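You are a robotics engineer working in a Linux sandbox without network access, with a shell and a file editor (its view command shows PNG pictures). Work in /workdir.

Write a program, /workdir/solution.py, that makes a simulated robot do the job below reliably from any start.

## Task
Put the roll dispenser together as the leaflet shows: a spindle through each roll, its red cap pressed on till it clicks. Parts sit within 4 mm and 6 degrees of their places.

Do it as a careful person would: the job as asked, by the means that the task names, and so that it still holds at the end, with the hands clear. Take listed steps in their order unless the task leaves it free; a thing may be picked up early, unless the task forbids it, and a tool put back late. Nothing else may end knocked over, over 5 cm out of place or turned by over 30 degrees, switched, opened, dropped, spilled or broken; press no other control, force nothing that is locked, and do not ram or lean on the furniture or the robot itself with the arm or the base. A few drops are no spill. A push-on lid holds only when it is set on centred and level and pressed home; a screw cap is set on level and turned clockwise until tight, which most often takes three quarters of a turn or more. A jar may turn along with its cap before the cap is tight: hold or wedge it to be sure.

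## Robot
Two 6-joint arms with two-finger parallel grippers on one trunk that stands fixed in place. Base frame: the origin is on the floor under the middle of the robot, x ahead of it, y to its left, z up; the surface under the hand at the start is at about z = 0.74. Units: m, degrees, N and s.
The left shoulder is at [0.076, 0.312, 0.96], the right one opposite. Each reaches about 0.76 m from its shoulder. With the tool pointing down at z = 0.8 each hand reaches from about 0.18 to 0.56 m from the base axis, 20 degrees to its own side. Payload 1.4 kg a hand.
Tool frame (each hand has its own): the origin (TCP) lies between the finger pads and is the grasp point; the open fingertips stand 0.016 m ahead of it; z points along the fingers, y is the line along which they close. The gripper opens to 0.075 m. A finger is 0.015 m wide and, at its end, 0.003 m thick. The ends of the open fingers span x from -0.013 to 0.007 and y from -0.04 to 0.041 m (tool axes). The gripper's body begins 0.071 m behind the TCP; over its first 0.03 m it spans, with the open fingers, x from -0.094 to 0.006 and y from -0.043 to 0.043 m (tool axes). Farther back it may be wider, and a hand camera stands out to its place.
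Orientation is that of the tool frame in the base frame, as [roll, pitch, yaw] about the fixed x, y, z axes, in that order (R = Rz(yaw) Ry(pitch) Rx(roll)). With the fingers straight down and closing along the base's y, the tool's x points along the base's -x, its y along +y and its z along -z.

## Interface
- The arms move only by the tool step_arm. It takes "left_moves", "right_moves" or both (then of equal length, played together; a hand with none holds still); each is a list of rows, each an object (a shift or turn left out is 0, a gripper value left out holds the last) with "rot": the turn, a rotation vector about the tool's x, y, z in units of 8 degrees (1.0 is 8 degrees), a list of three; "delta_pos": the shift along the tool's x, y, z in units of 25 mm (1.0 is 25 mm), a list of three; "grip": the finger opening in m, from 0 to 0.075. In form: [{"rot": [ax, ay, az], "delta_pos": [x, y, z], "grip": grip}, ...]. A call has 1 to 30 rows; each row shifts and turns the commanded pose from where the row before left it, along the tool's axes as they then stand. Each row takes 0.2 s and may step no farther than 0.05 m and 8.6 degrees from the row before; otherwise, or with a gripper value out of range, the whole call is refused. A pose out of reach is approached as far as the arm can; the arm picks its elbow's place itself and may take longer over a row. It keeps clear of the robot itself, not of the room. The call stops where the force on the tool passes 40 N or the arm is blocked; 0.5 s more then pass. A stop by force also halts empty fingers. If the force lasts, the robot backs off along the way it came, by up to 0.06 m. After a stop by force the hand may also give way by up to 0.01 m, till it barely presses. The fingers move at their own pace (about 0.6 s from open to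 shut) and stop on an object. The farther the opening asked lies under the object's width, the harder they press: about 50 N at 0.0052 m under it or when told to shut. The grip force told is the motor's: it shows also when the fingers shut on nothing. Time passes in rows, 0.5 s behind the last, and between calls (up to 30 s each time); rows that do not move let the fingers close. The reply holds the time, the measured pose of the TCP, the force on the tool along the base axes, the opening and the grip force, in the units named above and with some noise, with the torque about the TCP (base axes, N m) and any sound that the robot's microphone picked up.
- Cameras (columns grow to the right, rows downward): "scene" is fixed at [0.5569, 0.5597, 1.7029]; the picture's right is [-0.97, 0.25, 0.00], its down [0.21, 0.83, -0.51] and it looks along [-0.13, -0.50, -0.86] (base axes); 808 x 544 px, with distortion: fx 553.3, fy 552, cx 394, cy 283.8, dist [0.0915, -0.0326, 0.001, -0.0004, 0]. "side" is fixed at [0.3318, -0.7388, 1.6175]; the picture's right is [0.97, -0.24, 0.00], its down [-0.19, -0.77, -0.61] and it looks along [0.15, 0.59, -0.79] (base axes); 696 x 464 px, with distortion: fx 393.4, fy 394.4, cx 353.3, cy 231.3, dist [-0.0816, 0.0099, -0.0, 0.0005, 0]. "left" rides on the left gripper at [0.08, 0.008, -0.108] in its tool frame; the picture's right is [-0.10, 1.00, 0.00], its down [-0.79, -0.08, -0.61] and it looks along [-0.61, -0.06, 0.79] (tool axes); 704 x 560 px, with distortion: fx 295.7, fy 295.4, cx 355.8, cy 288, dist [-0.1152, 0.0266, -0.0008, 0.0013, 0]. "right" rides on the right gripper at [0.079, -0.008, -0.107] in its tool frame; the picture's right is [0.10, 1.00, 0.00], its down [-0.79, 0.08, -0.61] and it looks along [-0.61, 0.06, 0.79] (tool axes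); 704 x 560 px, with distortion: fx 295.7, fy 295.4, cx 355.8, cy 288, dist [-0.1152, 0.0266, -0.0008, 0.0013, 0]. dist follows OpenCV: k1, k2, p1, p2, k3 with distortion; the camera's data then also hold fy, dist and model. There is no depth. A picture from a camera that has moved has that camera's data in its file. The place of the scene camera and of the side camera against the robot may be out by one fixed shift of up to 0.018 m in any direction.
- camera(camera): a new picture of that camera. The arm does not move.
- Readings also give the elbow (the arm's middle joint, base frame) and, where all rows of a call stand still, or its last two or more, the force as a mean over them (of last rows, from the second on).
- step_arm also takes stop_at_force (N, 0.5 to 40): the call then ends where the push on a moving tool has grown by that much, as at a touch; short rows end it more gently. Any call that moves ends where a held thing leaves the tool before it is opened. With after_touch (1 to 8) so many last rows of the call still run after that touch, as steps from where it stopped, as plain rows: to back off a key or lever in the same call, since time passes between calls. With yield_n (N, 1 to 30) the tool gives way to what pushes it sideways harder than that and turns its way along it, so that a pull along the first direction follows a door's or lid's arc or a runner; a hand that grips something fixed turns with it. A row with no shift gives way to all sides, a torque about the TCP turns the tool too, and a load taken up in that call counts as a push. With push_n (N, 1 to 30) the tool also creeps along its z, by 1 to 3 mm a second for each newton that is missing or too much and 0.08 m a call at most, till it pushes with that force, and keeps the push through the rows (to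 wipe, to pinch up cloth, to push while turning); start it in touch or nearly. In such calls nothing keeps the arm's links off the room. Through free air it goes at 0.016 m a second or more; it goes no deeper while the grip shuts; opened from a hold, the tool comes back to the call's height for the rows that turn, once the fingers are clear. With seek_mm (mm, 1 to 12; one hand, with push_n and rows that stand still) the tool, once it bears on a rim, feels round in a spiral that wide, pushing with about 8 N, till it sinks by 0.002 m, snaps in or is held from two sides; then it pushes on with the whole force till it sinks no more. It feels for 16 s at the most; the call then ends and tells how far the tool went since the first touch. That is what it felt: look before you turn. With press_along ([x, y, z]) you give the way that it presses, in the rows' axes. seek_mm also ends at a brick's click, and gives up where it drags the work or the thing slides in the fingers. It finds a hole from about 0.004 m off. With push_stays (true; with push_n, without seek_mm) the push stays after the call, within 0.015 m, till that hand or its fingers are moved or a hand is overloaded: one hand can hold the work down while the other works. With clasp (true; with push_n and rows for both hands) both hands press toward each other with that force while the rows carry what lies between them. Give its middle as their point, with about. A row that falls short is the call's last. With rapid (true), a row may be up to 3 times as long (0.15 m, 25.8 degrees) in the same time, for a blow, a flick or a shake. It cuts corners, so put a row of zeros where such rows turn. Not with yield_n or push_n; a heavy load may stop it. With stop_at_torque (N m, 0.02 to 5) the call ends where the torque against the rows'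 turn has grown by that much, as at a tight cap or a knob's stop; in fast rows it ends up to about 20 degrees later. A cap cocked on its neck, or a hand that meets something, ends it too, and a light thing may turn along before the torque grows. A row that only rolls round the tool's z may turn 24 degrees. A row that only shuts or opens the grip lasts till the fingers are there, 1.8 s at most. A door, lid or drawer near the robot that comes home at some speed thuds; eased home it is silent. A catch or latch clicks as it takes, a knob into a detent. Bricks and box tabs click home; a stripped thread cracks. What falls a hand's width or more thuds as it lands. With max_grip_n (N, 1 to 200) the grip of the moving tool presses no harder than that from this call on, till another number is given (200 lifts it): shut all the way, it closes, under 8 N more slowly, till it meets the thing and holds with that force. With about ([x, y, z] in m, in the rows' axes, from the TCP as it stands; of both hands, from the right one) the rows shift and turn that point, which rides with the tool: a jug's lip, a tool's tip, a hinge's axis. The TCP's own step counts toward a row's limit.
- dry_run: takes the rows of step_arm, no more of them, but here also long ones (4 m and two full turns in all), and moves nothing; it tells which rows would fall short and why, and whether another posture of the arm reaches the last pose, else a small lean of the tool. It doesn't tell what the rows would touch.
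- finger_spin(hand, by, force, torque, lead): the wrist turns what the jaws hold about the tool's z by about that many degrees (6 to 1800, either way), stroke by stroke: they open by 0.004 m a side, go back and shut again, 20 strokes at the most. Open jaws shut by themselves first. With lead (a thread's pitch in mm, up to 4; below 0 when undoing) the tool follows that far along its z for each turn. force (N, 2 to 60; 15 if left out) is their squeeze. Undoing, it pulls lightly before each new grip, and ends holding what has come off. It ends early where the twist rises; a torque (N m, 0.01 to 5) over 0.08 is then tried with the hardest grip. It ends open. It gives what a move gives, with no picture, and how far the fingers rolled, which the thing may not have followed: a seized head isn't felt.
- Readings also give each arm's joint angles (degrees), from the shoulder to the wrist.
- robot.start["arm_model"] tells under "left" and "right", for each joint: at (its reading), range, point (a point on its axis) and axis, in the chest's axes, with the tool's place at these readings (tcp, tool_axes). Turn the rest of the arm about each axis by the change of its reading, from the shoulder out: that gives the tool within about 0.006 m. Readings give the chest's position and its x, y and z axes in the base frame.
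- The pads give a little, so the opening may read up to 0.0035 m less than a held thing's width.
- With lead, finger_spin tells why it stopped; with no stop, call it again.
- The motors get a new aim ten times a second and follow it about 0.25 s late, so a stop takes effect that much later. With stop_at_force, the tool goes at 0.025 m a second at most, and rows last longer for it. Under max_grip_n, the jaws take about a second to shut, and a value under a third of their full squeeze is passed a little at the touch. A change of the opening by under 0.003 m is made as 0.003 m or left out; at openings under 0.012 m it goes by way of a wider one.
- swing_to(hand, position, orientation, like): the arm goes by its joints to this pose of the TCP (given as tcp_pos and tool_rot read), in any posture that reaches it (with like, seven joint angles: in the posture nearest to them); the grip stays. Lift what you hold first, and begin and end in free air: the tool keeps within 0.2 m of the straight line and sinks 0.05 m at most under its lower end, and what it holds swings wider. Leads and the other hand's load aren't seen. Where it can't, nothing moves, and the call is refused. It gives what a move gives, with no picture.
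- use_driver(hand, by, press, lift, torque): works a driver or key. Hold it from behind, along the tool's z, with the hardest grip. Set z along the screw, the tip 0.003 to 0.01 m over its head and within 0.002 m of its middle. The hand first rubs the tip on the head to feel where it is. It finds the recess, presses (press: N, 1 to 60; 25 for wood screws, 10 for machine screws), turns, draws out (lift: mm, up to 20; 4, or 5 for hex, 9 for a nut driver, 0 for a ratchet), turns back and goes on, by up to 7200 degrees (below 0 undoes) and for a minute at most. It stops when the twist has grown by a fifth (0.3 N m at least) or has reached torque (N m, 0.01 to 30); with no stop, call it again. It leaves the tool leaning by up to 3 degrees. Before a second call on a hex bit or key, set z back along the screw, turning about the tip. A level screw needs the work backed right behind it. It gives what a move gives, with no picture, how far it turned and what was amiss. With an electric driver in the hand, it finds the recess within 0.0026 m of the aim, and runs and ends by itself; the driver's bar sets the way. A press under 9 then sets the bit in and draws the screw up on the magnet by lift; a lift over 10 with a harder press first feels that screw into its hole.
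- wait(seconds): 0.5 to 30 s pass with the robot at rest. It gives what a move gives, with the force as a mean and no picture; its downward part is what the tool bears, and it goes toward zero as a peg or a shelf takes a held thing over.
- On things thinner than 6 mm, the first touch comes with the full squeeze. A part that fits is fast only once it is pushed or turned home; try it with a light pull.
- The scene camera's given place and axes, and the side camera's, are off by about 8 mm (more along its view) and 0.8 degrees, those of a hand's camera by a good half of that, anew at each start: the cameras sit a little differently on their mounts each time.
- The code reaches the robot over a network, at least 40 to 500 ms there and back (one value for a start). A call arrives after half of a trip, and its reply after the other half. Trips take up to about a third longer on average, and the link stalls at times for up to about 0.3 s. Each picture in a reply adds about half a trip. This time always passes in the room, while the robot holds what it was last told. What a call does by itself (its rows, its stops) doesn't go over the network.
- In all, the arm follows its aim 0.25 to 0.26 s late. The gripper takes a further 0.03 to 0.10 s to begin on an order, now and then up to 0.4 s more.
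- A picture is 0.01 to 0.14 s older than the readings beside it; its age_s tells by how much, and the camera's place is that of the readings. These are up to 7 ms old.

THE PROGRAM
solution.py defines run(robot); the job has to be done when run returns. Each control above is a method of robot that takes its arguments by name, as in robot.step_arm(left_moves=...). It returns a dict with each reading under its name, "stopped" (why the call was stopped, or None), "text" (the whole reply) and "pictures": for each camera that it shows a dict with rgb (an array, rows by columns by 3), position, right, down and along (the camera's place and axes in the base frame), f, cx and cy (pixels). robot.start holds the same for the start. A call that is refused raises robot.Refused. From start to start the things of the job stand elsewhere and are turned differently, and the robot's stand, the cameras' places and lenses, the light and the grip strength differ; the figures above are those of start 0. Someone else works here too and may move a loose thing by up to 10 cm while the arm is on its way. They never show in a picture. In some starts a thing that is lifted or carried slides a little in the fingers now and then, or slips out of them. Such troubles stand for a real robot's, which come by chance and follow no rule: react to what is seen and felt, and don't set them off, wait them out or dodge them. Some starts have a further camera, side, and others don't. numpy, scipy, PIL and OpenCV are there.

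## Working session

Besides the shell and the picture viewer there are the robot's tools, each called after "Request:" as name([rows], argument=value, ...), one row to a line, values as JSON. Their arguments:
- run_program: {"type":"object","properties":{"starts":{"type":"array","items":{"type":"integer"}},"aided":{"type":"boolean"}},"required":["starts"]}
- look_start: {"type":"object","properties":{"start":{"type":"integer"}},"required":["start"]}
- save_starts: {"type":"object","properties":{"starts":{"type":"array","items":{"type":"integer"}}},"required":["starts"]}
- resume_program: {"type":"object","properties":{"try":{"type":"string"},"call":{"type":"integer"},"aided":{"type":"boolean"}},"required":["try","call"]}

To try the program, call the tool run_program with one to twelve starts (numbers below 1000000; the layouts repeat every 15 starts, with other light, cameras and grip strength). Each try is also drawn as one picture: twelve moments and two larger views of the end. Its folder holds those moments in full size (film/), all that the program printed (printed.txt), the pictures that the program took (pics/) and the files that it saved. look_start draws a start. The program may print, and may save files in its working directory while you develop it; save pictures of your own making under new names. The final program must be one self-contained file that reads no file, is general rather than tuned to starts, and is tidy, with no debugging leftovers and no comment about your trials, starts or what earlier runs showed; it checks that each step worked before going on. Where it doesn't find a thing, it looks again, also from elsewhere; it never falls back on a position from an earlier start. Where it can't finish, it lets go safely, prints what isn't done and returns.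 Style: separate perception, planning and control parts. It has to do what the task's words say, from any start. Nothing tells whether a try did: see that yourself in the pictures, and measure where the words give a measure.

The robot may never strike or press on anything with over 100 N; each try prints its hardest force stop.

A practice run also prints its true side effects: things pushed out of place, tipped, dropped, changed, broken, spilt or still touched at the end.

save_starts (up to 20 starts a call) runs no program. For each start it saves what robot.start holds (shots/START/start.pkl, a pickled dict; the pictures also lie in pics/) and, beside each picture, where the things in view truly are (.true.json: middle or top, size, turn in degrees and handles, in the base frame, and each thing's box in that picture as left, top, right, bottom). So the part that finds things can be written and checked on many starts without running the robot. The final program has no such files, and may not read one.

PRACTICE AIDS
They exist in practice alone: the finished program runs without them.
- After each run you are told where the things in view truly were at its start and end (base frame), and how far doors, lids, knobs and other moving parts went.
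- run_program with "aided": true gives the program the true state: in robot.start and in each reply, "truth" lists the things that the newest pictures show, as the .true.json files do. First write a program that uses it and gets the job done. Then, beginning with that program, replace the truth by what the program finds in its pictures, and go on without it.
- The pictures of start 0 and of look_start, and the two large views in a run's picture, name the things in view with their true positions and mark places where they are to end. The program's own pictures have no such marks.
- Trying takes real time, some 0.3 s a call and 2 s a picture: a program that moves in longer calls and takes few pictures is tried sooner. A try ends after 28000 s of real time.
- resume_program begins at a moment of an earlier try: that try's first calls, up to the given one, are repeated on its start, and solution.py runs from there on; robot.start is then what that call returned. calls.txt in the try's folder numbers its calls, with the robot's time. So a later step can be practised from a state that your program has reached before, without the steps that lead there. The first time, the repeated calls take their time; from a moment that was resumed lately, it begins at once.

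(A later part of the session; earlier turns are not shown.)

```bash
cd /workdir; cat src/c_shape.py; cat dev.py
```

```text
# ======================================================================================
# Shapes of the parts and of the gripper (drawn in mm)
# ======================================================================================
PALE, GREY, DARK, RED, GREEN, BROWN, BLUE = range(7)
Outline = namedtuple('Outline', 'point tangent outward colour')


class Shape:
    """Convex pieces (for hiding and for clearance) and the edges that a camera can see."""

    def __init__(self, spacing=3.0):
        self.spacing = spacing * MM
        self.corners, self.creases, self.tubes, self.patches = [], [], [], []

    def bulk(self, corners):
        """A convex piece whose edges are not looked for."""
        self.corners.append(np.array(corners, float) * MM)
        return self

    def hull(self, corners, colour):
        """A convex piece with sharp edges."""
        corners = self.bulk(corners).corners[-1]
        planes = self.planes_of(corners)
        touches = np.abs(corners @ planes[:, :3].T + planes[:, 3]) < 1e-7
        for i, j in itertools.combinations(range(len(corners)), 2):
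            normals = planes[touches[i] & touches[j], :3]
            if len(normals) == 2 and normals[0] @ normals[1] < 0.9:
                for point in self.along(corners[i], corners[j]):
                    self.creases.append((point, unit(corners[j] - corners[i]), *normals, np.zeros(3), colour, True))
        return self

    def prism(self, xs, section, colour):
        return self.hull([(x, y, z) for x in xs for y, z in section], colour)

    def turned(self, profile, T=np.eye(4)):
        """A round piece about T's x axis: (x, radius, colour from there on), outside to the left of the line."""
        colours = [entry[2] for entry in profile]
        profile = np.array([entry[:2] for entry in profile], float) * MM
        steps = unit(np.diff(profile, axis=0))
        normals = np.c_[-steps[:, 1], steps[:, 0]]
        origin, axis = T[:3, 3], T[:3, 0]

        def spokes(count):
            angles = np.arange(count) * 2 * np.pi / count
            return np.outer(np.cos(angles), T[:3, 1]) + np.outer(np.sin(angles), T[:3, 2])
        for k, (x, r) in enumerate(profile[1:-1]):
            colour, away = colours[k + 1], np.zeros(3)
            if normals[k] @ normals[k + 1] > 0.999:
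                colour, away = (colours[k], axis) if colour == GREY else (colour, -axis)
            for spoke in spokes(20 if r < 7 * MM else 36):
                before, after = normals[k:k + 2] @ [axis, spoke]
                point = origin + x * axis + r * spoke
                self.creases.append((point, np.cross(axis, spoke), before, after, away, colour, False))
        for (x0, r0), (x1, r1), colour in zip(profile, profile[1:], colours):
            if r0 == r1 and x1 > x0:
                self.tubes.append((self.along(origin + x0 * axis, origin + x1 * axis), axis, r0, colour))
        widest = profile[profile[:, 1] == profile[:, 1].max()][[0, -1]]
        return self.bulk(np.vstack([origin + x * axis + r * spokes(12) for x, r in widest]) / MM)

    def patch(self, xs, ys, zs, colour):
        """Points inside the thing that show this colour from all sides."""
        self.patches.append((lattice(xs, ys, zs) * MM, colour))
        return self

    def along(self, a, b):
        count = max(1, int(norm(b - a) / self.spacing + 0.37))
        return a + np.outer((np.arange(count) + 0.5) / count, b - a)

    @staticmethod
    def planes_of(corners):
        planes = ConvexHull(corners).equations
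        return planes[np.unique(planes.round(6) + 0.0, axis=0, return_index=True)[1]]

    def done(self):
        """Packs the pieces into one array and drops the edges where two of them join."""
        planes = [self.planes_of(corners) for corners in self.corners]
        self.planes = np.array([np.resize(p, (max(map(len, planes)), 4)) for p in planes])
        self.low, self.high = np.vstack(self.corners).min(0), np.vstack(self.corners).max(0)
        if self.creases:
            point, tangent, n1, n2, away, colour, may_join = (np.array(c) for c in zip(*self.creases))
            apart = 0.3 * MM * unit(n1 - n2)
            keep = ~may_join | (np.minimum(self.distance(point + apart), self.distance(point - apart)) > -0.05 * MM)
            self.creases = [c[keep] for c in (point, tangent, n1, n2, away, colour)]
        return self

    def skin(self, spacing):
        """Points on the pieces' faces, about this far apart."""
        points = []
        for corners in self.corners:
            for face in corners[ConvexHull(corners).simplices]:
                count = int(norm(face - np.roll(face, 1, 0), axis=1).max() / spacing * 1.5) + 2
                shares = lattice(*[np.linspace(0, 1, count)] * 2)
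                shares = shares[shares.sum(1) < 1.001]
                points.append(face[0] + shares @ (face[1:] - face[0]))
        points = np.vstack(self.corners + points)
        first = np.unique(np.round(points / spacing), axis=0, return_index=True)[1]
        return np.unique(np.vstack(self.corners + [points[first]]), axis=0)

    def distance(self, points):
        """Distance of points from the nearest piece (never too large; below zero inside)."""
        flat = self.planes.reshape(-1, 4)
        heights = flat[:, :3] @ points.T + flat[:, 3:]
        return heights.reshape(*self.planes.shape[:2], len(points)).max(1).min(0)

    def hides(self, points, eye, grown=-0.3 * MM):
        """Which points lie behind a piece as seen from the eye."""
        rays = eye - points
        cuts = (np.array([self.low - 3 * MM, self.high + 3 * MM])[:, None] - points) / np.where(rays == 0, 1e-9, rays)
        hidden = np.maximum(cuts.min(0).max(1), 0) < np.minimum(cuts.max(0).min(1), 1)
        flat = self.planes.reshape(-1, 4)
        size = (hidden.sum(), *self.planes.shape[:2])
        height = (points[hidden] @ flat[:, :3].T + flat[:, 3] - grown).reshape(size)
        slope = (rays[hidden] @ flat[:, :3].T).reshape(size)
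        cut = -height / np.where(np.abs(slope) < 1e-9, 1e-9, slope)
        enter = np.where(slope <= -1e-9, cut, 0).max(2)
        leave = np.where(slope > -1e-9, cut, 1).min(2)
        hidden[hidden] = (np.maximum(enter, 0) < leave).any(1)
        return hidden

    def outline(self, eye):
        """The edge points that show from the eye; outward leads off their colour, and is zero for mere folds."""
        point, tangent, n1, n2, away, colour = self.creases
        view = unit(eye - point)
        facing = np.sort(np.c_[(view * n1).sum(1), (view * n2).sum(1)])
        rim = facing[:, 0] < 0
        seen = np.where(rim, facing[:, 1] > 0.05, facing[:, 0] > 0.1)
        parts = [(point[seen], tangent[seen], (unit(n1 + n2) * rim[:, None] + away)[seen], colour[seen])]
        for centres, axis, radius, colour in self.tubes:
            toward = eye - centres[0] - axis * (axis @ (eye - centres[0]))
            ratio = radius / norm(toward)
            for sign in (1, -1) if ratio < 0.9 else ():
                out = ratio * unit(toward) + sign * np.sqrt(1 - ratio ** 2) * np.cross(axis, unit(toward))
                same = np.ones((len(centres), 1))
                parts.append((centres + radius * out, same * axis, same * out, np.full(len(centres), colour)))
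        edges = Outline(*(np.concatenate(c) for c in zip(*parts)))
        return subset(edges, ~self.hides(edges.point, eye))


def subset(edges, keep):
    return Outline(*(column[keep] for column in edges))


UPRIGHT = turn(EY * -np.pi / 2)
CRADLES = (0.076, 0.016, -0.044)
AXIS_HEIGHT, WALL, PLATE_TOP, PEG_ROW = 0.0355, 0.113, 0.013, -0.089
REST_SLOTS = [pose((0.011, y, 0.021)) for y in (-0.06, 0.0, 0.06)]
SPINDLE_HALF, KNOB_FACE, CAP_HALF = 0.133, 0.111, 0.012


def frame_shape():
    """Origin under the plate's middle, x toward the knobs, y away from the pegs."""
    shape = Shape(4.0).hull(lattice((-113, 113), (-104, 104), (0, 13)), GREY)
    ends = [-74] + [y / MM + d for y in CRADLES[::-1] for d in (-7.5, 7.5)] + [104]
    for side in (1, -1):
        xs = (side * 105, side * 113)
        shape.hull(lattice(xs, (-74, 104), (13, 28.4)), GREY)
        for a, b in zip(ends[::2], ends[1::2]):
            shape.prism(xs, [(a, 28.4), (b, 28.4), (b, 54), (b - 4, 58), (a + 4, 58), (a, 54)], GREY)
        peg = pose((side * 0.09, PEG_ROW, 0), UPRIGHT)
        shape.turned([(13, 4, GREY), (28, 4, GREY), (31, 2.3, GREY), (31, 0, GREY)], peg)
        for y in CRADLES:
            rail = [(y / MM + side * d, z) for d, z in [(9.5, 13), (20, 24.1), (24.1, 24.1), (13, 13)]]
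            shape.prism((-80, 80), rail, GREY)
    shape.patch((-107, 0, 107), range(-60, 101, 32), [12], PALE)
    return shape.patch(range(-99, 100, 33), [-95], [12], PALE).done()


def roll_shape(colour):
    """A card core, and a pale label with two green stripes round the middle."""
    wrapper = GREY if colour == PALE else colour
    label = [(-25.3, 22, GREY), (-23, 22, GREEN), (-20, 22, GREY), (20, 22, GREEN), (23, 22, GREY), (25.3, 22, wrapper)]
    profile = [(-70, 12, BROWN), (-100, 12, BROWN), (-100, 22, wrapper), *(label[1:-1] if colour == PALE else label),
               (100, 22, wrapper), (100, 12, BROWN), (70, 12, BROWN)]
    return Shape().turned(profile).patch((-92, -65, -38, 38, 65, 92), (-14, 14), [0], colour).done()


def with_spindle(shape, T):
    """x points from the tip to the knob."""
    shaft = [(-133, 0), (-133, 3.1), (-128.4, 6), (111, 6)]
    knob = [(111, 6), (111, 12.6), (112, 13.6), (132, 13.6), (133, 12.6), (133, 0)]
    return shape.turned([(x, r, GREY) for x, r in shaft], T).turned([(x, r, DARK) for x, r in knob], T)


def spindle_shape():
    shape = with_spindle(Shape(), np.eye(4))
    return shape.patch(range(-125, 101, 25), [0], [0], GREY).patch((117, 127), (-7, 7), [0], DARK).done()


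def cap_shape():
    """x points out of the bore."""
    profile = [(-12, 0), (-12, 12), (-10.2, 13.8), (12, 13.8), (12, 0)]
    return Shape().turned([(x, r, RED) for x, r in profile]).patch((-8, 8), (-9, 0, 9), [0], RED).done()


def bar_shape():
    shape = Shape(4.0).hull(lattice((-110, 110), (-10, 10), (-11, 11)), GREY)
    for x, side in itertools.product((-0.09, 0.09), (1, -1)):
        hole = pose((x, 0, 0), turn(EY * side * np.pi / 2))
        shape.turned([(11, 6, GREY), (11, 5, GREY), (6, 5, GREY)], hole).corners.pop()
    return shape.patch(range(-105, 106, 30), (-5, 5), [0], GREY).done()


@functools.lru_cache(maxsize=None)
def rest_shape(loaded=False):
    """Origin under the board's middle; the spindles lie along x, in three pairs of V blocks."""
    shape = Shape(4.0).hull(lattice((-100, 100), (-80, 80), (0, 5)), BROWN)
    for x, y, side in itertools.product((-80, 80), (-60, 0, 60), (1, -1)):
        section = [(2, 5), (2, 15), (12, 24), (16, 22), (16, 5)]
        shape.bulk([(x + dx, y + side * dy, z) for dx in (-6, 6) for dy, z in section])
    shape.patch(range(-90, 91, 45), (-75, -30, 30, 75), [5], BROWN)
    if loaded:
        for slot in REST_SLOTS:
            with_spindle(shape, slot)
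        shape.patch((128, 138), (-60, 0, 60), [21], DARK).patch(range(-110, 111, 55), (-60, 0, 60), [21], GREY)
    return shape.done()


def leaflet_shape():
    """Origin under the middle of the sheet's lower edge, y to the back."""
    shape = Shape(8.0).prism((-210, 210), [(0, 0), (1, 0), (151, 265), (150, 265)], PALE)
    shape.bulk([(x, y, z) for x in (-205, 205) for y, z in [(10, 0), (193, 0), (128, 212)]])
    shape.patch(range(-200, 201, 50), [4], [7], PALE).patch((-203, 203), [45], [80], PALE)
    return shape.patch(range(-200, 201, 50), [-12], [0], BLUE).patch((-222, 222), [0], [0], BLUE).done()


@functools.lru_cache(maxsize=None)
def mount_shape():
    """The robot's platform, with its pole and the arms' feet, in the base frame."""
    shape = Shape().bulk(lattice((-80, 170), (-440, 440), (800, 860)))
    for x, y, top in ((60, 300, 1000), (60, -300, 1000), (-25, 0, 1700)):
        shape.bulk(lattice((x - 38, x + 38), (y - 38, y + 38), (860, top)))
    return shape.done()


FINGER_FRONT = [(6.1, 23.0, -48), (6.1, 14.6, -28), (5.3, 7.6, -9), (6, 4.9, 4), (6, 2.7, 16), (6, 0, 16)]
FINGER_BACK = [(-5.4, 0, 16), (-21.8, 0.15, -3), (-40.5, 1.6, -23)]


@functools.lru_cache(maxsize=None)
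def gripper_shape(opening):
    """The hand in the tool frame with its camera as the last piece; opening in whole mm."""
    sections = [(16, -6, 2.7), (-9, -28, 7.6), (-30, -48, 15.5), (-50, -92, 24), (-72, -94, 24)]
    shape = Shape()
    for side, pair in itertools.product((1, -1), zip(sections, sections[1:])):
        shape.bulk([(x, side * (opening / 2 + y), z) for z, back, thick in pair for x in (back, 6) for y in (0, thick)])
    shape.bulk(lattice((-94, 8), (-45, 45), (-101, -72))).bulk(lattice((-10, 8), (-45, 45), (-72, -63)))
    shape.bulk([(-44 + 34 * np.cos(a), 34 * np.sin(a), z) for a in np.arange(8) * np.pi / 4 for z in (-101, -170)])
    return shape.bulk([*lattice([-12], (-6, 6), (-138, -120)), *lattice((66, 104), (-24, 24), (-138, -94))]).done()


class FingerEdges:
    """The fingers' silhouette, which shows a hand's camera where it sits on the hand."""

    def __init__(self, opening):
        line = np.array(FINGER_FRONT + FINGER_BACK) * MM + EY * opening / 2
        pairs = [(a * (1, side, 1), b * (1, side, 1), side) for side in (1, -1) for a, b in zip(line, line[1:])]
        self.parts = [(p, unit(b - a), side) for a, b, side in pairs for p in Shape(2.0).along(a, b)]

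    def outline(self, eye):
        point, tangent, side = (np.array(c) for c in zip(*self.parts))
        outward = unit(np.cross(tangent, eye - point)) * side[:, None]
        return Outline(point, tangent, outward, np.full(len(point), DARK))


import pickle,json,glob,time,sys,os
for f in sorted(glob.glob('/workdir/src/[a-w]_*.py')): exec(compile(open(f).read(),f,'exec'))
from mont import mont
np.set_printoptions(precision=2,suppress=True,linewidth=190)
def truth(start):
    T={}
    for f in glob.glob(f'/workdir/shots/{start}/pics/*.true.json'):
        for t in json.load(open(f))['things']:
            if 'centre' in t: T[(t['name'],tuple(t['centre']))]=t
    return [T[k] for k in sorted(T)]
def start_of(s): return pickle.load(open(f'/workdir/shots/{s}/start.pkl','rb'))
TW=np.array([MM]*3+[DEG]*3)
KIND={'dispenser frame':['frame'],'spindle rest':['rest'],'food bag refill':['green roll'],'cling film refill':['white roll'],'baking paper refill':['brown roll'],'guide bar':['bar'],'spindle':list(SPINDLES),'end cap':list(CAPS)}
def read_pose(r,h): return pose(r[h+'_tcp_pos'],Rotation.from_euler('xyz',r[h+'_tool_rot'],degrees=True).as_matrix())
def compare(B,TR):
    out=[]
    for n in THINGS:
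        if not B.knows(n): out.append(n+':-'); continue
        T=B.pose(n); c=[t for t in TR if n in KIND.get(t['name'],[])]
        if not c: out.append('%s:(%.3f %.3f %.0f)'%(n,T[0,3],T[1,3],heading(T)/DEG)); continue
        t=min(c,key=lambda t:norm(t['centre'][:2]-T[:2,3])); yaw=t['yaw']-(90 if n in SPINDLES+CAPS else 0)
        out.append('%s:%d/%d'%(n.replace('spindle ','s').replace(' roll','').replace('ap ',''),norm(t['centre'][:2]-T[:2,3])/MM,wrap(heading(T)/DEG-yaw,180 if n in ROLLS+('bar','rest') else 360)))
    return ' '.join(out)
def drawn(B,E,name,p,z=1,things=None,gain=1):
    v=View(p,E.table_tone.get(name)); cam='camera '+name; E.cover_robot(v,cam); im=np.clip(p['rgb'][:,:,::-1]*float(gain),0,255).astype(np.uint8); e=cv2.morphologyEx(v.open,cv2.MORPH_GRADIENT,np.ones((2,2),np.uint8))>0; im[e]=(0,200,200)
    im=cv2.resize(im,None,fx=z,fy=z,interpolation=cv2.INTER_CUBIC)
    for n in things or B.known():
        F=E.fitter(n,v,cam); T=B.relative(n,cam)[0]; ed=F.visible(T); u=v.project(apply(T,ed.point))
        for a,b in zip(u[v.shows(u)],ed.outward.any(1)[v.shows(u)]): cv2.circle(im,tuple(((a+.5)*z*16-8).astype(int).tolist()),10,(255,0,255) if b else (0,0,255),-1,shift=4)
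    return im
def fresh(st,verbose=False):
    B=Belief(); E=Eyes(B)
    if verbose: chatty(E,verbose)
    for h in HANDS: B.set_reading(h,read_pose(st,h)); B.opening[h]=st[h+'_width']
    return B,E
def load_log(path):
    f=open(path if path.endswith('.pkl') else glob.glob(f'/workdir/runs/{path}*')[0]+'/log.pkl','rb'); L=[]
    while 1:
        try: L.append(pickle.load(f))
        except EOFError: return L
def load_state(path):
    B=Belief(); E=Eyes(B); b,e=pickle.load(open(path,'rb'))[:2]; B.__dict__.update(b); E.__dict__.update(e); return B,E

def chatty(E,who=True):
    fitter=E.fitter
    def wrapped(t,view,cam):
        F=fitter(t,view,cam); fit=F.fit
        def f(*a):
            s=fit(*a)
            if who is True or t in who: print('   ',t,cam[7:],'sd%.1f'%(np.sqrt(np.trace(a[1][:3,:3]))/MM),None if s is None else '%d m%.2f c%.2f e%.0f sh%.2f'%s[3:8], '' if s is None else 'surp %.1f'%E.belief.surprise(t,cam,s), '' if s is None else (E.belief.pose(cam)@s.pose)[:3,3]/MM)
            return s
        F.fit=f; return F
    E.fitter=wrapped
```

```bash
cd /workdir; sed -n 399,506p runs/010_start13/trace.txt | cut -c1-190
```

```text
==== fit_bar() after call 356 t516
  357 t521 approach>go>travel R n14 at[ 610 -466  819] F[-5  1  0] w35.9 lead[0 0 1 0 0 0] push0   
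358 LOOK right by approach 0.2s bar:-3,-1,0/0
  359 t523 take>close_in>line R n5 at[ 640 -479  769] F[-5  2  1] w35.9 lead[ 0 -1  1  0  0  0] push0   
  360 t524 close_in>settle>line R n1 at[ 635 -481  763] F[ 2 -1  1] w35.9 lead[0 0 1 0 0 0] push0   
  361 t525 close_in>settle>line R n1 at[ 639 -483  766] F[-6  2  1] w35.9 lead[ 0 -1  2 -1  0  0] push0   
  362 t526 close_in>settle>line R n1 at[ 637 -480  763] F[ 4 -2  2] w35.9 lead[ 0 -1  1  0  0  0] push0   
  363 t527 take>close_in>grip R n1 at[ 637 -480  762] F[ 3 -1 -1] w19.5 lead[ 0 -1  2  0  0  0] push0   
  364 t528 fetch>lift>line R n5 at[ 604 -467  810] F[ 4 -2 -1] w19.5 lead[ 0  0  0  0 -1  0] push0   
  365 t532 go>park>travel L n13 at[271 421 972] F[-2 -2 -1] w41.7 lead[0 0 1 0 0 0] push0   
  366 t536 line_up>go>travel R n17 at[314  59 830] F[-3 -2  0] w19.1 lead[ 0  0  0 -1  0  0] push0 on frame [ 90.8 -86.6  77.7] [-89.2 -85.1  76.8]  
367 LOOK right by line_up 2.1s frame:-4,2,1/0 green:-7,2,-2/-1 white:-8,1,-1/0 brown:-9,1,0/0 bar:-8,1,-1/0
  368 t539 settle_load>settle>line R n1 at[312  61 825] F[-1 -2  0] w19.1 lead[0 0 0 0 0 0] push0 on frame [ 88.7 -88.2  73.9] [-91.3 -88.4  74.7]  
  369 t540 settle_load>settle>line R n1 at[312  60 825] F[-2 -2 -1] w19.1 lead[0 0 0 0 0 0] push0 on frame [ 89.3 -88.   73.9] [-90.7 -88.   75. ]  
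  370 t540 settle_load>settle>line R n1 at[311  60 824] F[0 0 0] w19.1 lead[0 0 0 0 0 0] push0 on frame [ 89.9 -88.6  74. ] [-90.1 -89.4  73.8]  
  371 t542 method>fit_bar>line R n3 at[311  59 802] F[0 1 1] w19.1 lead[ 0  0  1 -1  0  0] push0 on frame [ 90.6 -88.8  52.3] [-89.4 -89.2  51.5]  
372 LOOK right by fit_bar 1.3s frame:-4,2,1/0 green:-7,2,-1/-1 white:-8,1,-1/0 brown:-9,1,0/0 bar:-8,1,-1/0
  373 t544 method>fit_bar>line R n2 at[311  60 795] F[-1  0  1] w19.1 lead[ 0  0  0 -1  0  0] push0 on frame [ 90.6 -89.6  44.9] [-89.4 -90.   44.5]  
  374 t545 settle_load>settle>line R n1 at[311  60 795] F[-2 -2  0] w19.1 lead[ 0  0  0 -1  0  0] push0 on frame [ 90.1 -89.6  44.5] [-89.9 -90.1  44.1]  
  375 t546 settle_load>settle>line R n1 at[312  59 794] F[-2 -2 -2] w19.1 lead[ 0  0  0 -1  0  0] push0 on frame [ 91.  -89.   43.5] [-89.  -88.7  43.6]  
  376 t547 settle_load>settle>line R n1 at[311  60 794] F[-1  0 -1] w19.1 lead[0 0 0 0 0 0] push0 on frame [ 89.8 -89.3  44. ] [-90.2 -89.3  44.1]  
  377 t548 method>fit_bar>line R n3 at[311  64 789] F[-1 -2 12] w19.1 lead[ 0  1  0 -1 -1  0] push0 on frame [ 86.  -89.2  37.6] [-94.  -89.4  40.9]  
  378 t549 method>fit_bar>line R n2 at[311  59 798] F[ 0  0 -1] w19.1 lead[0 0 0 0 0 0] push0 on frame [ 90.7 -89.5  47.4] [-89.3 -89.7  47.5]  
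379 LOOK right by fit_bar 1.7s green:-7,2,-1/-1 white:-8,1,-1/0 brown:-9,1,0/0 bar:-9,1,-1/0
  380 t551 method>fit_bar>line R n1 at[311  60 797] F[-1 -2  0] w19.1 lead[ 0  0  0 -1  0  0] push0 on frame [ 90.6 -89.4  47.5] [-89.4 -89.4  46.9]  
  381 t552 settle_load>settle>line R n1 at[310  60 795] F[1 1 0] w19.1 lead[0 0 0 0 0 0] push0 on frame [ 90.5 -89.9  44.6] [-89.5 -90.   44.7]  
  382 t553 settle_load>settle>line R n1 at[311  60 796] F[-3 -2  0] w19.1 lead[0 0 0 0 0 0] push0 on frame [ 90.1 -88.9  45.7] [-89.9 -89.1  45.5]  
  383 t554 method>fit_bar>line R n3 at[312  63 788] F[-1 -1 13] w19.1 lead[ 0  1  0 -1 -1  0] push0 on frame [ 87.4 -88.5  36.9] [-92.6 -88.7  39.5]  
  384 t556 method>fit_bar>line R n2 at[311  57 798] F[ 0  1 -2] w19.1 lead[0 0 0 0 0 0] push0 on frame [ 93.1 -89.9  48.1] [-86.9 -89.5  47.9]  
385 LOOK right by fit_bar 1.7s frame:-5,2,1/0 green:-4,0,0/-1 white:-4,0,0/0 brown:-4,1,1/0 bar:-5,0,-1/0 s1:-4,1,-1/-1 s2:-5,2,1/0
  386 t558 method>fit_bar>line R n1 at[310  57 797] F[ 2  2 -2] w19.1 lead[ 0  0  0 -1  0  0] push0 on frame [ 93.8 -89.8  46.9] [-86.2 -90.5  45.9]  
  387 t559 settle_load>settle>line R n1 at[312  58 796] F[-1 -1  0] w19.1 lead[ 0  0  0 -1  0  0] push0 on frame [ 92.4 -88.1  45.8] [-87.6 -88.8  46.1]  
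  388 t560 settle_load>settle>line R n1 at[311  58 795] F[-2 -3  0] w19.1 lead[0 0 0 0 0 0] push0 on frame [ 92.  -89.2  45.1] [-88.  -88.7  45.1]  
  389 t561 method>fit_bar>line R n3 at[311  62 788] F[-1 -4 16] w19.1 lead[ 0  1  0 -1  0  0] push0 on frame [ 88.6 -88.2  37.2] [-91.4 -88.3  39.8]  
  390 t562 method>fit_bar>line R n3 at[310  62 799] F[-1  0 -1] w19.1 lead[0 0 0 0 0 0] push0 on frame [ 88.6 -89.8  49.2] [-91.4 -90.4  49.3]  
391 LOOK right by fit_bar 1.5s green:-4,1,0/-1 white:-4,1,0/0 brown:-5,1,1/0 bar:-5,0,1/0 s1:-5,2,-1/-1 s2:-5,2,1/0
  392 t565 method>fit_bar>line R n2 at[309  63 797] F[-1 -2  0] w19.1 lead[0 0 0 0 0 0] push0 on frame [ 87.7 -90.1  47.3] [-92.3 -90.5  46.6]  
  393 t566 settle_load>settle>line R n1 at[310  63 794] F[-2 -2  0] w19.1 lead[ 0  0  0 -1  0  0] push0 on frame [ 87.6 -89.7  44.6] [-92.4 -90.   43.6]  
  394 t566 settle_load>settle>line R n1 at[311  63 794] F[ 1  1 -1] w19.1 lead[ 0  0  0 -1  0  0] push0 on frame [ 87.4 -88.5  43.9] [-92.6 -88.6  43.9]  
  395 t567 settle_load>settle>line R n1 at[311  63 794] F[ 1  1 -1] w19.1 lead[ 0  0  0 -1  0 -1] push0 on frame [ 87.2 -88.3  44.4] [-92.8 -88.4  44.7]  
  396 t569 method>fit_bar>line R n3 at[311  66 789] F[ 0  0 14] w19.1 lead[ 0  1  0 -1  0 -1] push0 on frame [ 84. -88.  38.] [-95.9 -88.6  40.6]  
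  397 t570 method>fit_bar>line R n2 at[313  60 799] F[ 0  0 -3] w19.1 lead[0 0 0 0 0 0] push0 on frame [ 91.3 -87.3  48.9] [-88.7 -86.9  48.6]  
398 LOOK right by fit_bar 1.2s frame:-5,2,1/0 green:-4,0,0/-1 white:-4,0,0/0 brown:-5,1,1/0 bar:-4,0,0/0 s1:-5,2,-1/-1 s2:-5,2,1/0
  399 t572 method>fit_bar>line R n1 at[313  61 798] F[1 1 0] w19.1 lead[ 0  0  0 -1  0  0] push0 on frame [ 89.9 -86.6  47.9] [-90.1 -86.9  47.1]  
  400 t573 settle_load>settle>line R n1 at[313  60 795] F[0 0 1] w19.1 lead[ 0  0  0 -1  0  0] push0 on frame [ 90.8 -86.8  45.8] [-89.2 -86.8  45.3]  
  401 t573 settle_load>settle>line R n1 at[312  60 792] F[2 1 0] w19.1 lead[ 0  0 -1  0  0  0] push0 on frame [ 90.5 -87.4  42.4] [-89.5 -87.4  42.9]  
  402 t574 settle_load>settle>line R n1 at[313  62 796] F[-2 -2 -1] w19.1 lead[0 0 0 0 0 0] push0 on frame [ 89.3 -85.9  46.1] [-90.7 -85.7  46.6]  
  403 t576 method>fit_bar>line R n4 at[313  64 788] F[ 1 -2 15] w19.1 lead[ 0  1  0 -1  0  0] push0 on frame [ 86.7 -86.1  37.5] [-93.3 -86.5  40.2]  
  404 t577 method>fit_bar>line R n3 at[308  59 800] F[ 1  2 -2] w19.1 lead[0 0 0 0 0 0] push0 on frame [ 91.4 -91.4  50. ] [-88.6 -92.3  50.8]  
405 LOOK right by fit_bar 1.2s frame:-5,2,1/0 green:-4,1,0/-1 white:-4,0,0/0 brown:-5,1,1/0 bar:-5,1,0/0 s1:-5,2,-1/-1 s2:-5,2,2/0
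  406 t579 method>fit_bar>line R n2 at[307  59 797] F[0 0 0] w19.1 lead[ 0  1 -1  0  0 -1] push0 on frame [ 90.8 -91.8  47.4] [-89.2 -92.9  47.3]  
  407 t580 settle_load>settle>line R n1 at[306  60 794] F[-2 -3  1] w19.1 lead[ 0  0  0 -1  0 -1] push0 on frame [ 90.2 -93.3  44.3] [-89.8 -93.4  43.3]  
  408 t581 settle_load>settle>line R n1 at[308  61 795] F[1 2 0] w19.1 lead[ 0  0  0 -1  0  0] push0 on frame [ 89.1 -91.   45.2] [-90.9 -90.4  44.5]  
  409 t582 settle_load>settle>line R n1 at[308  60 794] F[1 1 0] w19.1 lead[0 0 0 0 0 0] push0 on frame [ 90.1 -91.8  43.8] [-89.9 -90.7  43.7]  
  410 t583 method>fit_bar>line R n3 at[307  60 787] F[-2 -1 15] w19.1 lead[ 0  1  0 -1  0  0] push0 on frame [ 89.8 -92.3  37.3] [-90.2 -91.5  37.5]  
  411 t584 method>fit_bar>line R n3 at[311  60 822] F[ 0  0 -2] w19.1 lead[0 0 0 0 0 0] push0 on frame [ 91.  -88.6  72.1] [-89.  -88.2  71.1]  
TROUBLE the guide bar does not go onto its pegs ['attempt', 'method', 'fit_bar']
  412 t585 clear_hands>empty_hand>exert L n1 at[271 422 972] F[ 0 -1  0] w41.7 lead[ 0  0  1 -1  0  0] push0   
  413 t586 empty_hand>let_go>grip L n1 at[270 422 972] F[-2  0  0] w53.8 lead[ 0  0  1 -1  0  0] push0   
  414 t587 let_go>back_off>line L n5 at[ 271  423 1038] F[-2  0 -2] w53.8 lead[0 0 0 0 0 0] push0   
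  415 t588 clear_hands>empty_hand>exert R n1 at[311  60 822] F[ 1  0 -1] w19.1 lead[0 0 0 0 0 0] push0 on frame [ 90.8 -88.2  72.4] [-89.2 -88.1  71.4]  
  416 t595 lay_down>go>travel R n27 at[ 310 -357  812] F[-2  0  0] w19.1 lead[ 0  0  0  0 -1  0] push0   
417 LOOK right by lay_down 0.4s rest:-4,0,0/0 bar:-3,-3,-2/-1
  418 t596 empty_hand>lay_down>line R n3 at[ 310 -361  772] F[-1  1  0] w19.1 lead[ 0  0  0  0 -1  0] push0   
  419 t598 empty_hand>lay_down>line R n2 at[ 309 -361  758] F[-1  1  2] w19.1 lead[0 0 0 0 0 0] push0   
  420 t599 lay_down>let_go>grip R n1 at[ 309 -361  758] F[-1  0  0] w36.3 lead[0 0 0 0 0 0] push0   
  421 t600 let_go>back_off>line R n5 at[ 311 -331  815] F[-1  0 -1] w36.3 lead[ 0 -1  0  0  0  0] push0   
422 LOOK right by lay_down 0.3s rest:-4,0,0/0 bar:-4,-1,0/0
  423 t602 clear_hands>park>travel L n2 at[270 421 972] F[2 2 1] w53.8 lead[ 0  0  1 -1  0  0] push0   
  424 t605 clear_hands>park>travel R n12 at[ 271 -422  968] F[ 0  2 -1] w36.3 lead[0 0 0 1 0 0] push0   
425 LOOK scene by recover 0.8s frame:-5,1,1/0 rest:-4,0,0/0 green:-4,0,0/-1 white:-4,0,0/0 brown:-5,0,1/0 bar:-4,-1,0/0 s3:-4,0,0/0 c1:-4,1,0/-1 c2:-4,1,0/-1 c3:-5,1,0/0
426 LOOK side by recover 0.3s frame:-5,1,1/0 rest:-4,0,0/0 bar:-4,-1,0/0
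==== fit_bar() after call 426 t605
  427 t609 approach>go>travel R n12 at[ 309 -367  825] F[ 1 -1  0] w36.3 lead[0 0 0 0 0 0] push0   
428 LOOK right by approach 0.3s rest:-4,0,0/0 bar:-4,-1,0/0
  429 t611 take>close_in>line R n5 at[ 310 -386  763] F[0 1 1] w36.3 lead[ 0  0  1 -1  0  0] push0   
  430 t612 close_in>settle>line R n1 at[ 308 -387  762] F[0 1 0] w36.3 lead[0 0 0 0 0 0] push0   
  431 t613 close_in>settle>line R n1 at[ 310 -387  762] F[0 1 0] w36.3 lead[0 0 0 0 0 0] push0   
  432 t614 take>close_in>grip R n1 at[ 310 -387  762] F[1 0 0] w19.1 lead[0 0 0 0 0 0] push0   
  433 t616 fetch>lift>line R n5 at[ 309 -386  822] F[ 0  0 -2] w19.1 lead[0 0 0 0 0 0] push0   
  434 t621 line_up>go>travel R n25 at[306  83 830] F[-2 -2 -1] w19.1 lead[ 0  1 -1  0  0  0] push0 on frame [ 94.3 -91.2  77.7] [-85.7 -89.7  77.3]  
435 LOOK right by line_up 7.8s green:-4,1,0/-1 white:-4,0,0/0 brown:-5,1,1/0 bar:-5,0,0/0 ['MISSED', 'frame']
436 LOOK scene by find 1.2s frame:-5,1,1/0 rest:-4,0,0/0 green:-4,1,0/-1 white:-5,0,0/0 brown:-5,1,1/0 bar:-5,-1,0/0 c1:-4,1,0/0 c2:-4,1,0/-1 c3:-5,1,0/0
  437 t631 settle_load>settle>line R n1 at[307  86 827] F[0 0 0] w19.1 lead[0 1 0 0 0 0] push0 on frame [ 88.8 -88.5  73.6] [-91.2 -89.6  73.4]  
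  438 t633 method>fit_bar>line R n3 at[307  84 806] F[0 1 0] w19.1 lead[ 0  0  0 -1  0  0] push0 on frame [ 91.1 -88.9  53. ] [-88.9 -89.6  52.6]  
439 LOOK right by fit_bar 1.5s green:-4,1,0/-1 white:-5,0,0/0 brown:-5,1,1/0 bar:-4,0,1/0
  440 t635 method>fit_bar>line R n2 at[307  86 797] F[-1 -3  0] w19.1 lead[0 0 0 0 0 0] push0 on frame [ 88.7 -89.6  43.4] [-91.3 -89.8  43.8]  
  441 t636 settle_load>settle>line R n1 at[308  85 797] F[ 0  0 -2] w19.1 lead[0 0 0 0 0 0] push0 on frame [ 90.4 -88.6  43.5] [-89.6 -88.2  43.9]  
  442 t637 settle_load>settle>line R n1 at[308  85 797] F[ 0  0 -2] w19.1 lead[0 0 0 0 0 0] push0 on frame [ 90.7 -89.1  43.9] [-89.3 -88.7  44. ]  
  443 t638 settle_load>settle>line R n1 at[307  85 797] F[ 0  0 -2] w19.1 lead[ 0  0 -1  1  0  0] push0 on frame [ 90.  -89.5  44.2] [-90.  -89.4  44.4]  
  444 t639 method>fit_bar>line R n3 at[306  85 787] F[-2 -2 -1] w19.1 lead[ 0  0  0 -1  0  0] push0 on frame [ 90.2 -90.2  34. ] [-89.8 -90.3  32.9]  
  445 t640 method>fit_bar>line R n3 at[306  86 777] F[ 0 -1  5] w19.1 lead[ 0  0  0 -1  0  0] push0 on frame [ 89.4 -90.   23.2] [-90.6 -89.9  24. ]  
  446 t642 fit_bar>let_go>grip R n1 at[306  86 777] F[0 0 1] w26.1 lead[ 0  0  0 -1 -1  0] push0   
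  447 t643 let_go>back_off>line R n5 at[310  65 837] F[2 2 0] w26.1 lead[0 0 0 0 0 0] push0   
448 LOOK right by confirm 1.1s frame:-5,1,1/0 green:-4,1,0/-1 white:-5,0,1/0 brown:-5,1,1/0 bar:-7,2,0/0 s1:-4,2,-1/-1 s2:-5,2,2/0
==== inspect() after call 448 t643
  449 t648 go>park>travel R n14 at[ 272 -419  968] F[ 2 -1  0] w26.1 lead[0 0 0 1 0 0] push0   
  450 t652 look_at>go>travel L n14 at[394 259 868] F[-2 -1  1] w74.9 lead[ 0  0  0  0 -1  0] push0   
451 LOOK left by look_at 0.9s frame:-5,1,1/0 green:-4,0,0/-1 white:-5,0,1/0 brown:-5,0,1/0 bar:-6,1,0/0 s3:-4,1,0/0 c1:-5,1,0/0 c2:-4,1,0/-1 c3:-5,1,0/0
  452 t656 look_from_afar>park>travel L n14 at[270 419 971] F[1 0 1] w74.9 lead[ 0  0  0  0  0 -1] push0   
453 LOOK scene by look_from_afar 1.1s frame:-5,1,1/0 rest:-4,0,0/0 green:-4,0,0/-1 white:-5,0,1/0 brown:-5,1,1/0 bar:-5,1,0/0 s3:-4,1,0/0 c1:-5,1,0/0 c2:-4,1,0/0 c3:-5,1,0/0
454 LOOK side by look_from_afar 0.5s frame:-5,1,1/0 rest:-4,0,0/0 bar:-5,1,0/0
  455 t659 clear_hands>empty_hand>exert L n1 at[269 419 971] F[ 0  0 -1] w74.9 lead[0 0 0 0 0 0] push0   
  456 t660 clear_hands>empty_hand>exert R n1 at[ 272 -419  968] F[0 0 0] w26.1 lead[0 0 0 1 0 0] push0   
  457 t660 empty_hand>let_go>grip R n1 at[ 271 -419  968] F[2 0 0] w42.1 lead[ 0  0 -1  1  0  0] push0   
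  458 t662 let_go>back_off>line R n4 at[ 273 -420 1032] F[-1  1 -2] w42.1 lead[0 0 0 0 0 0] push0   
  459 t663 clear_hands>park>travel R n2 at[ 274 -420  974] F[ 1 -1  2] w42.1 lead[ 0  0  1 -1  0  0] push0   
END 459 leaflet:(719,126,741/-95) frame:-5,1,1/0 rest:-4,0,0/0 green:-4,1,0/-1 white:-4,0,1/0 brown:-5,1,1/0 bar:-5,1,0/0 s1:-4,2,-1/-1 s2:-5,2,2/0 s3:-4,1,0/0 c1:-4,1,0/0 c2:-4,1,0/0 c3:-5,
```

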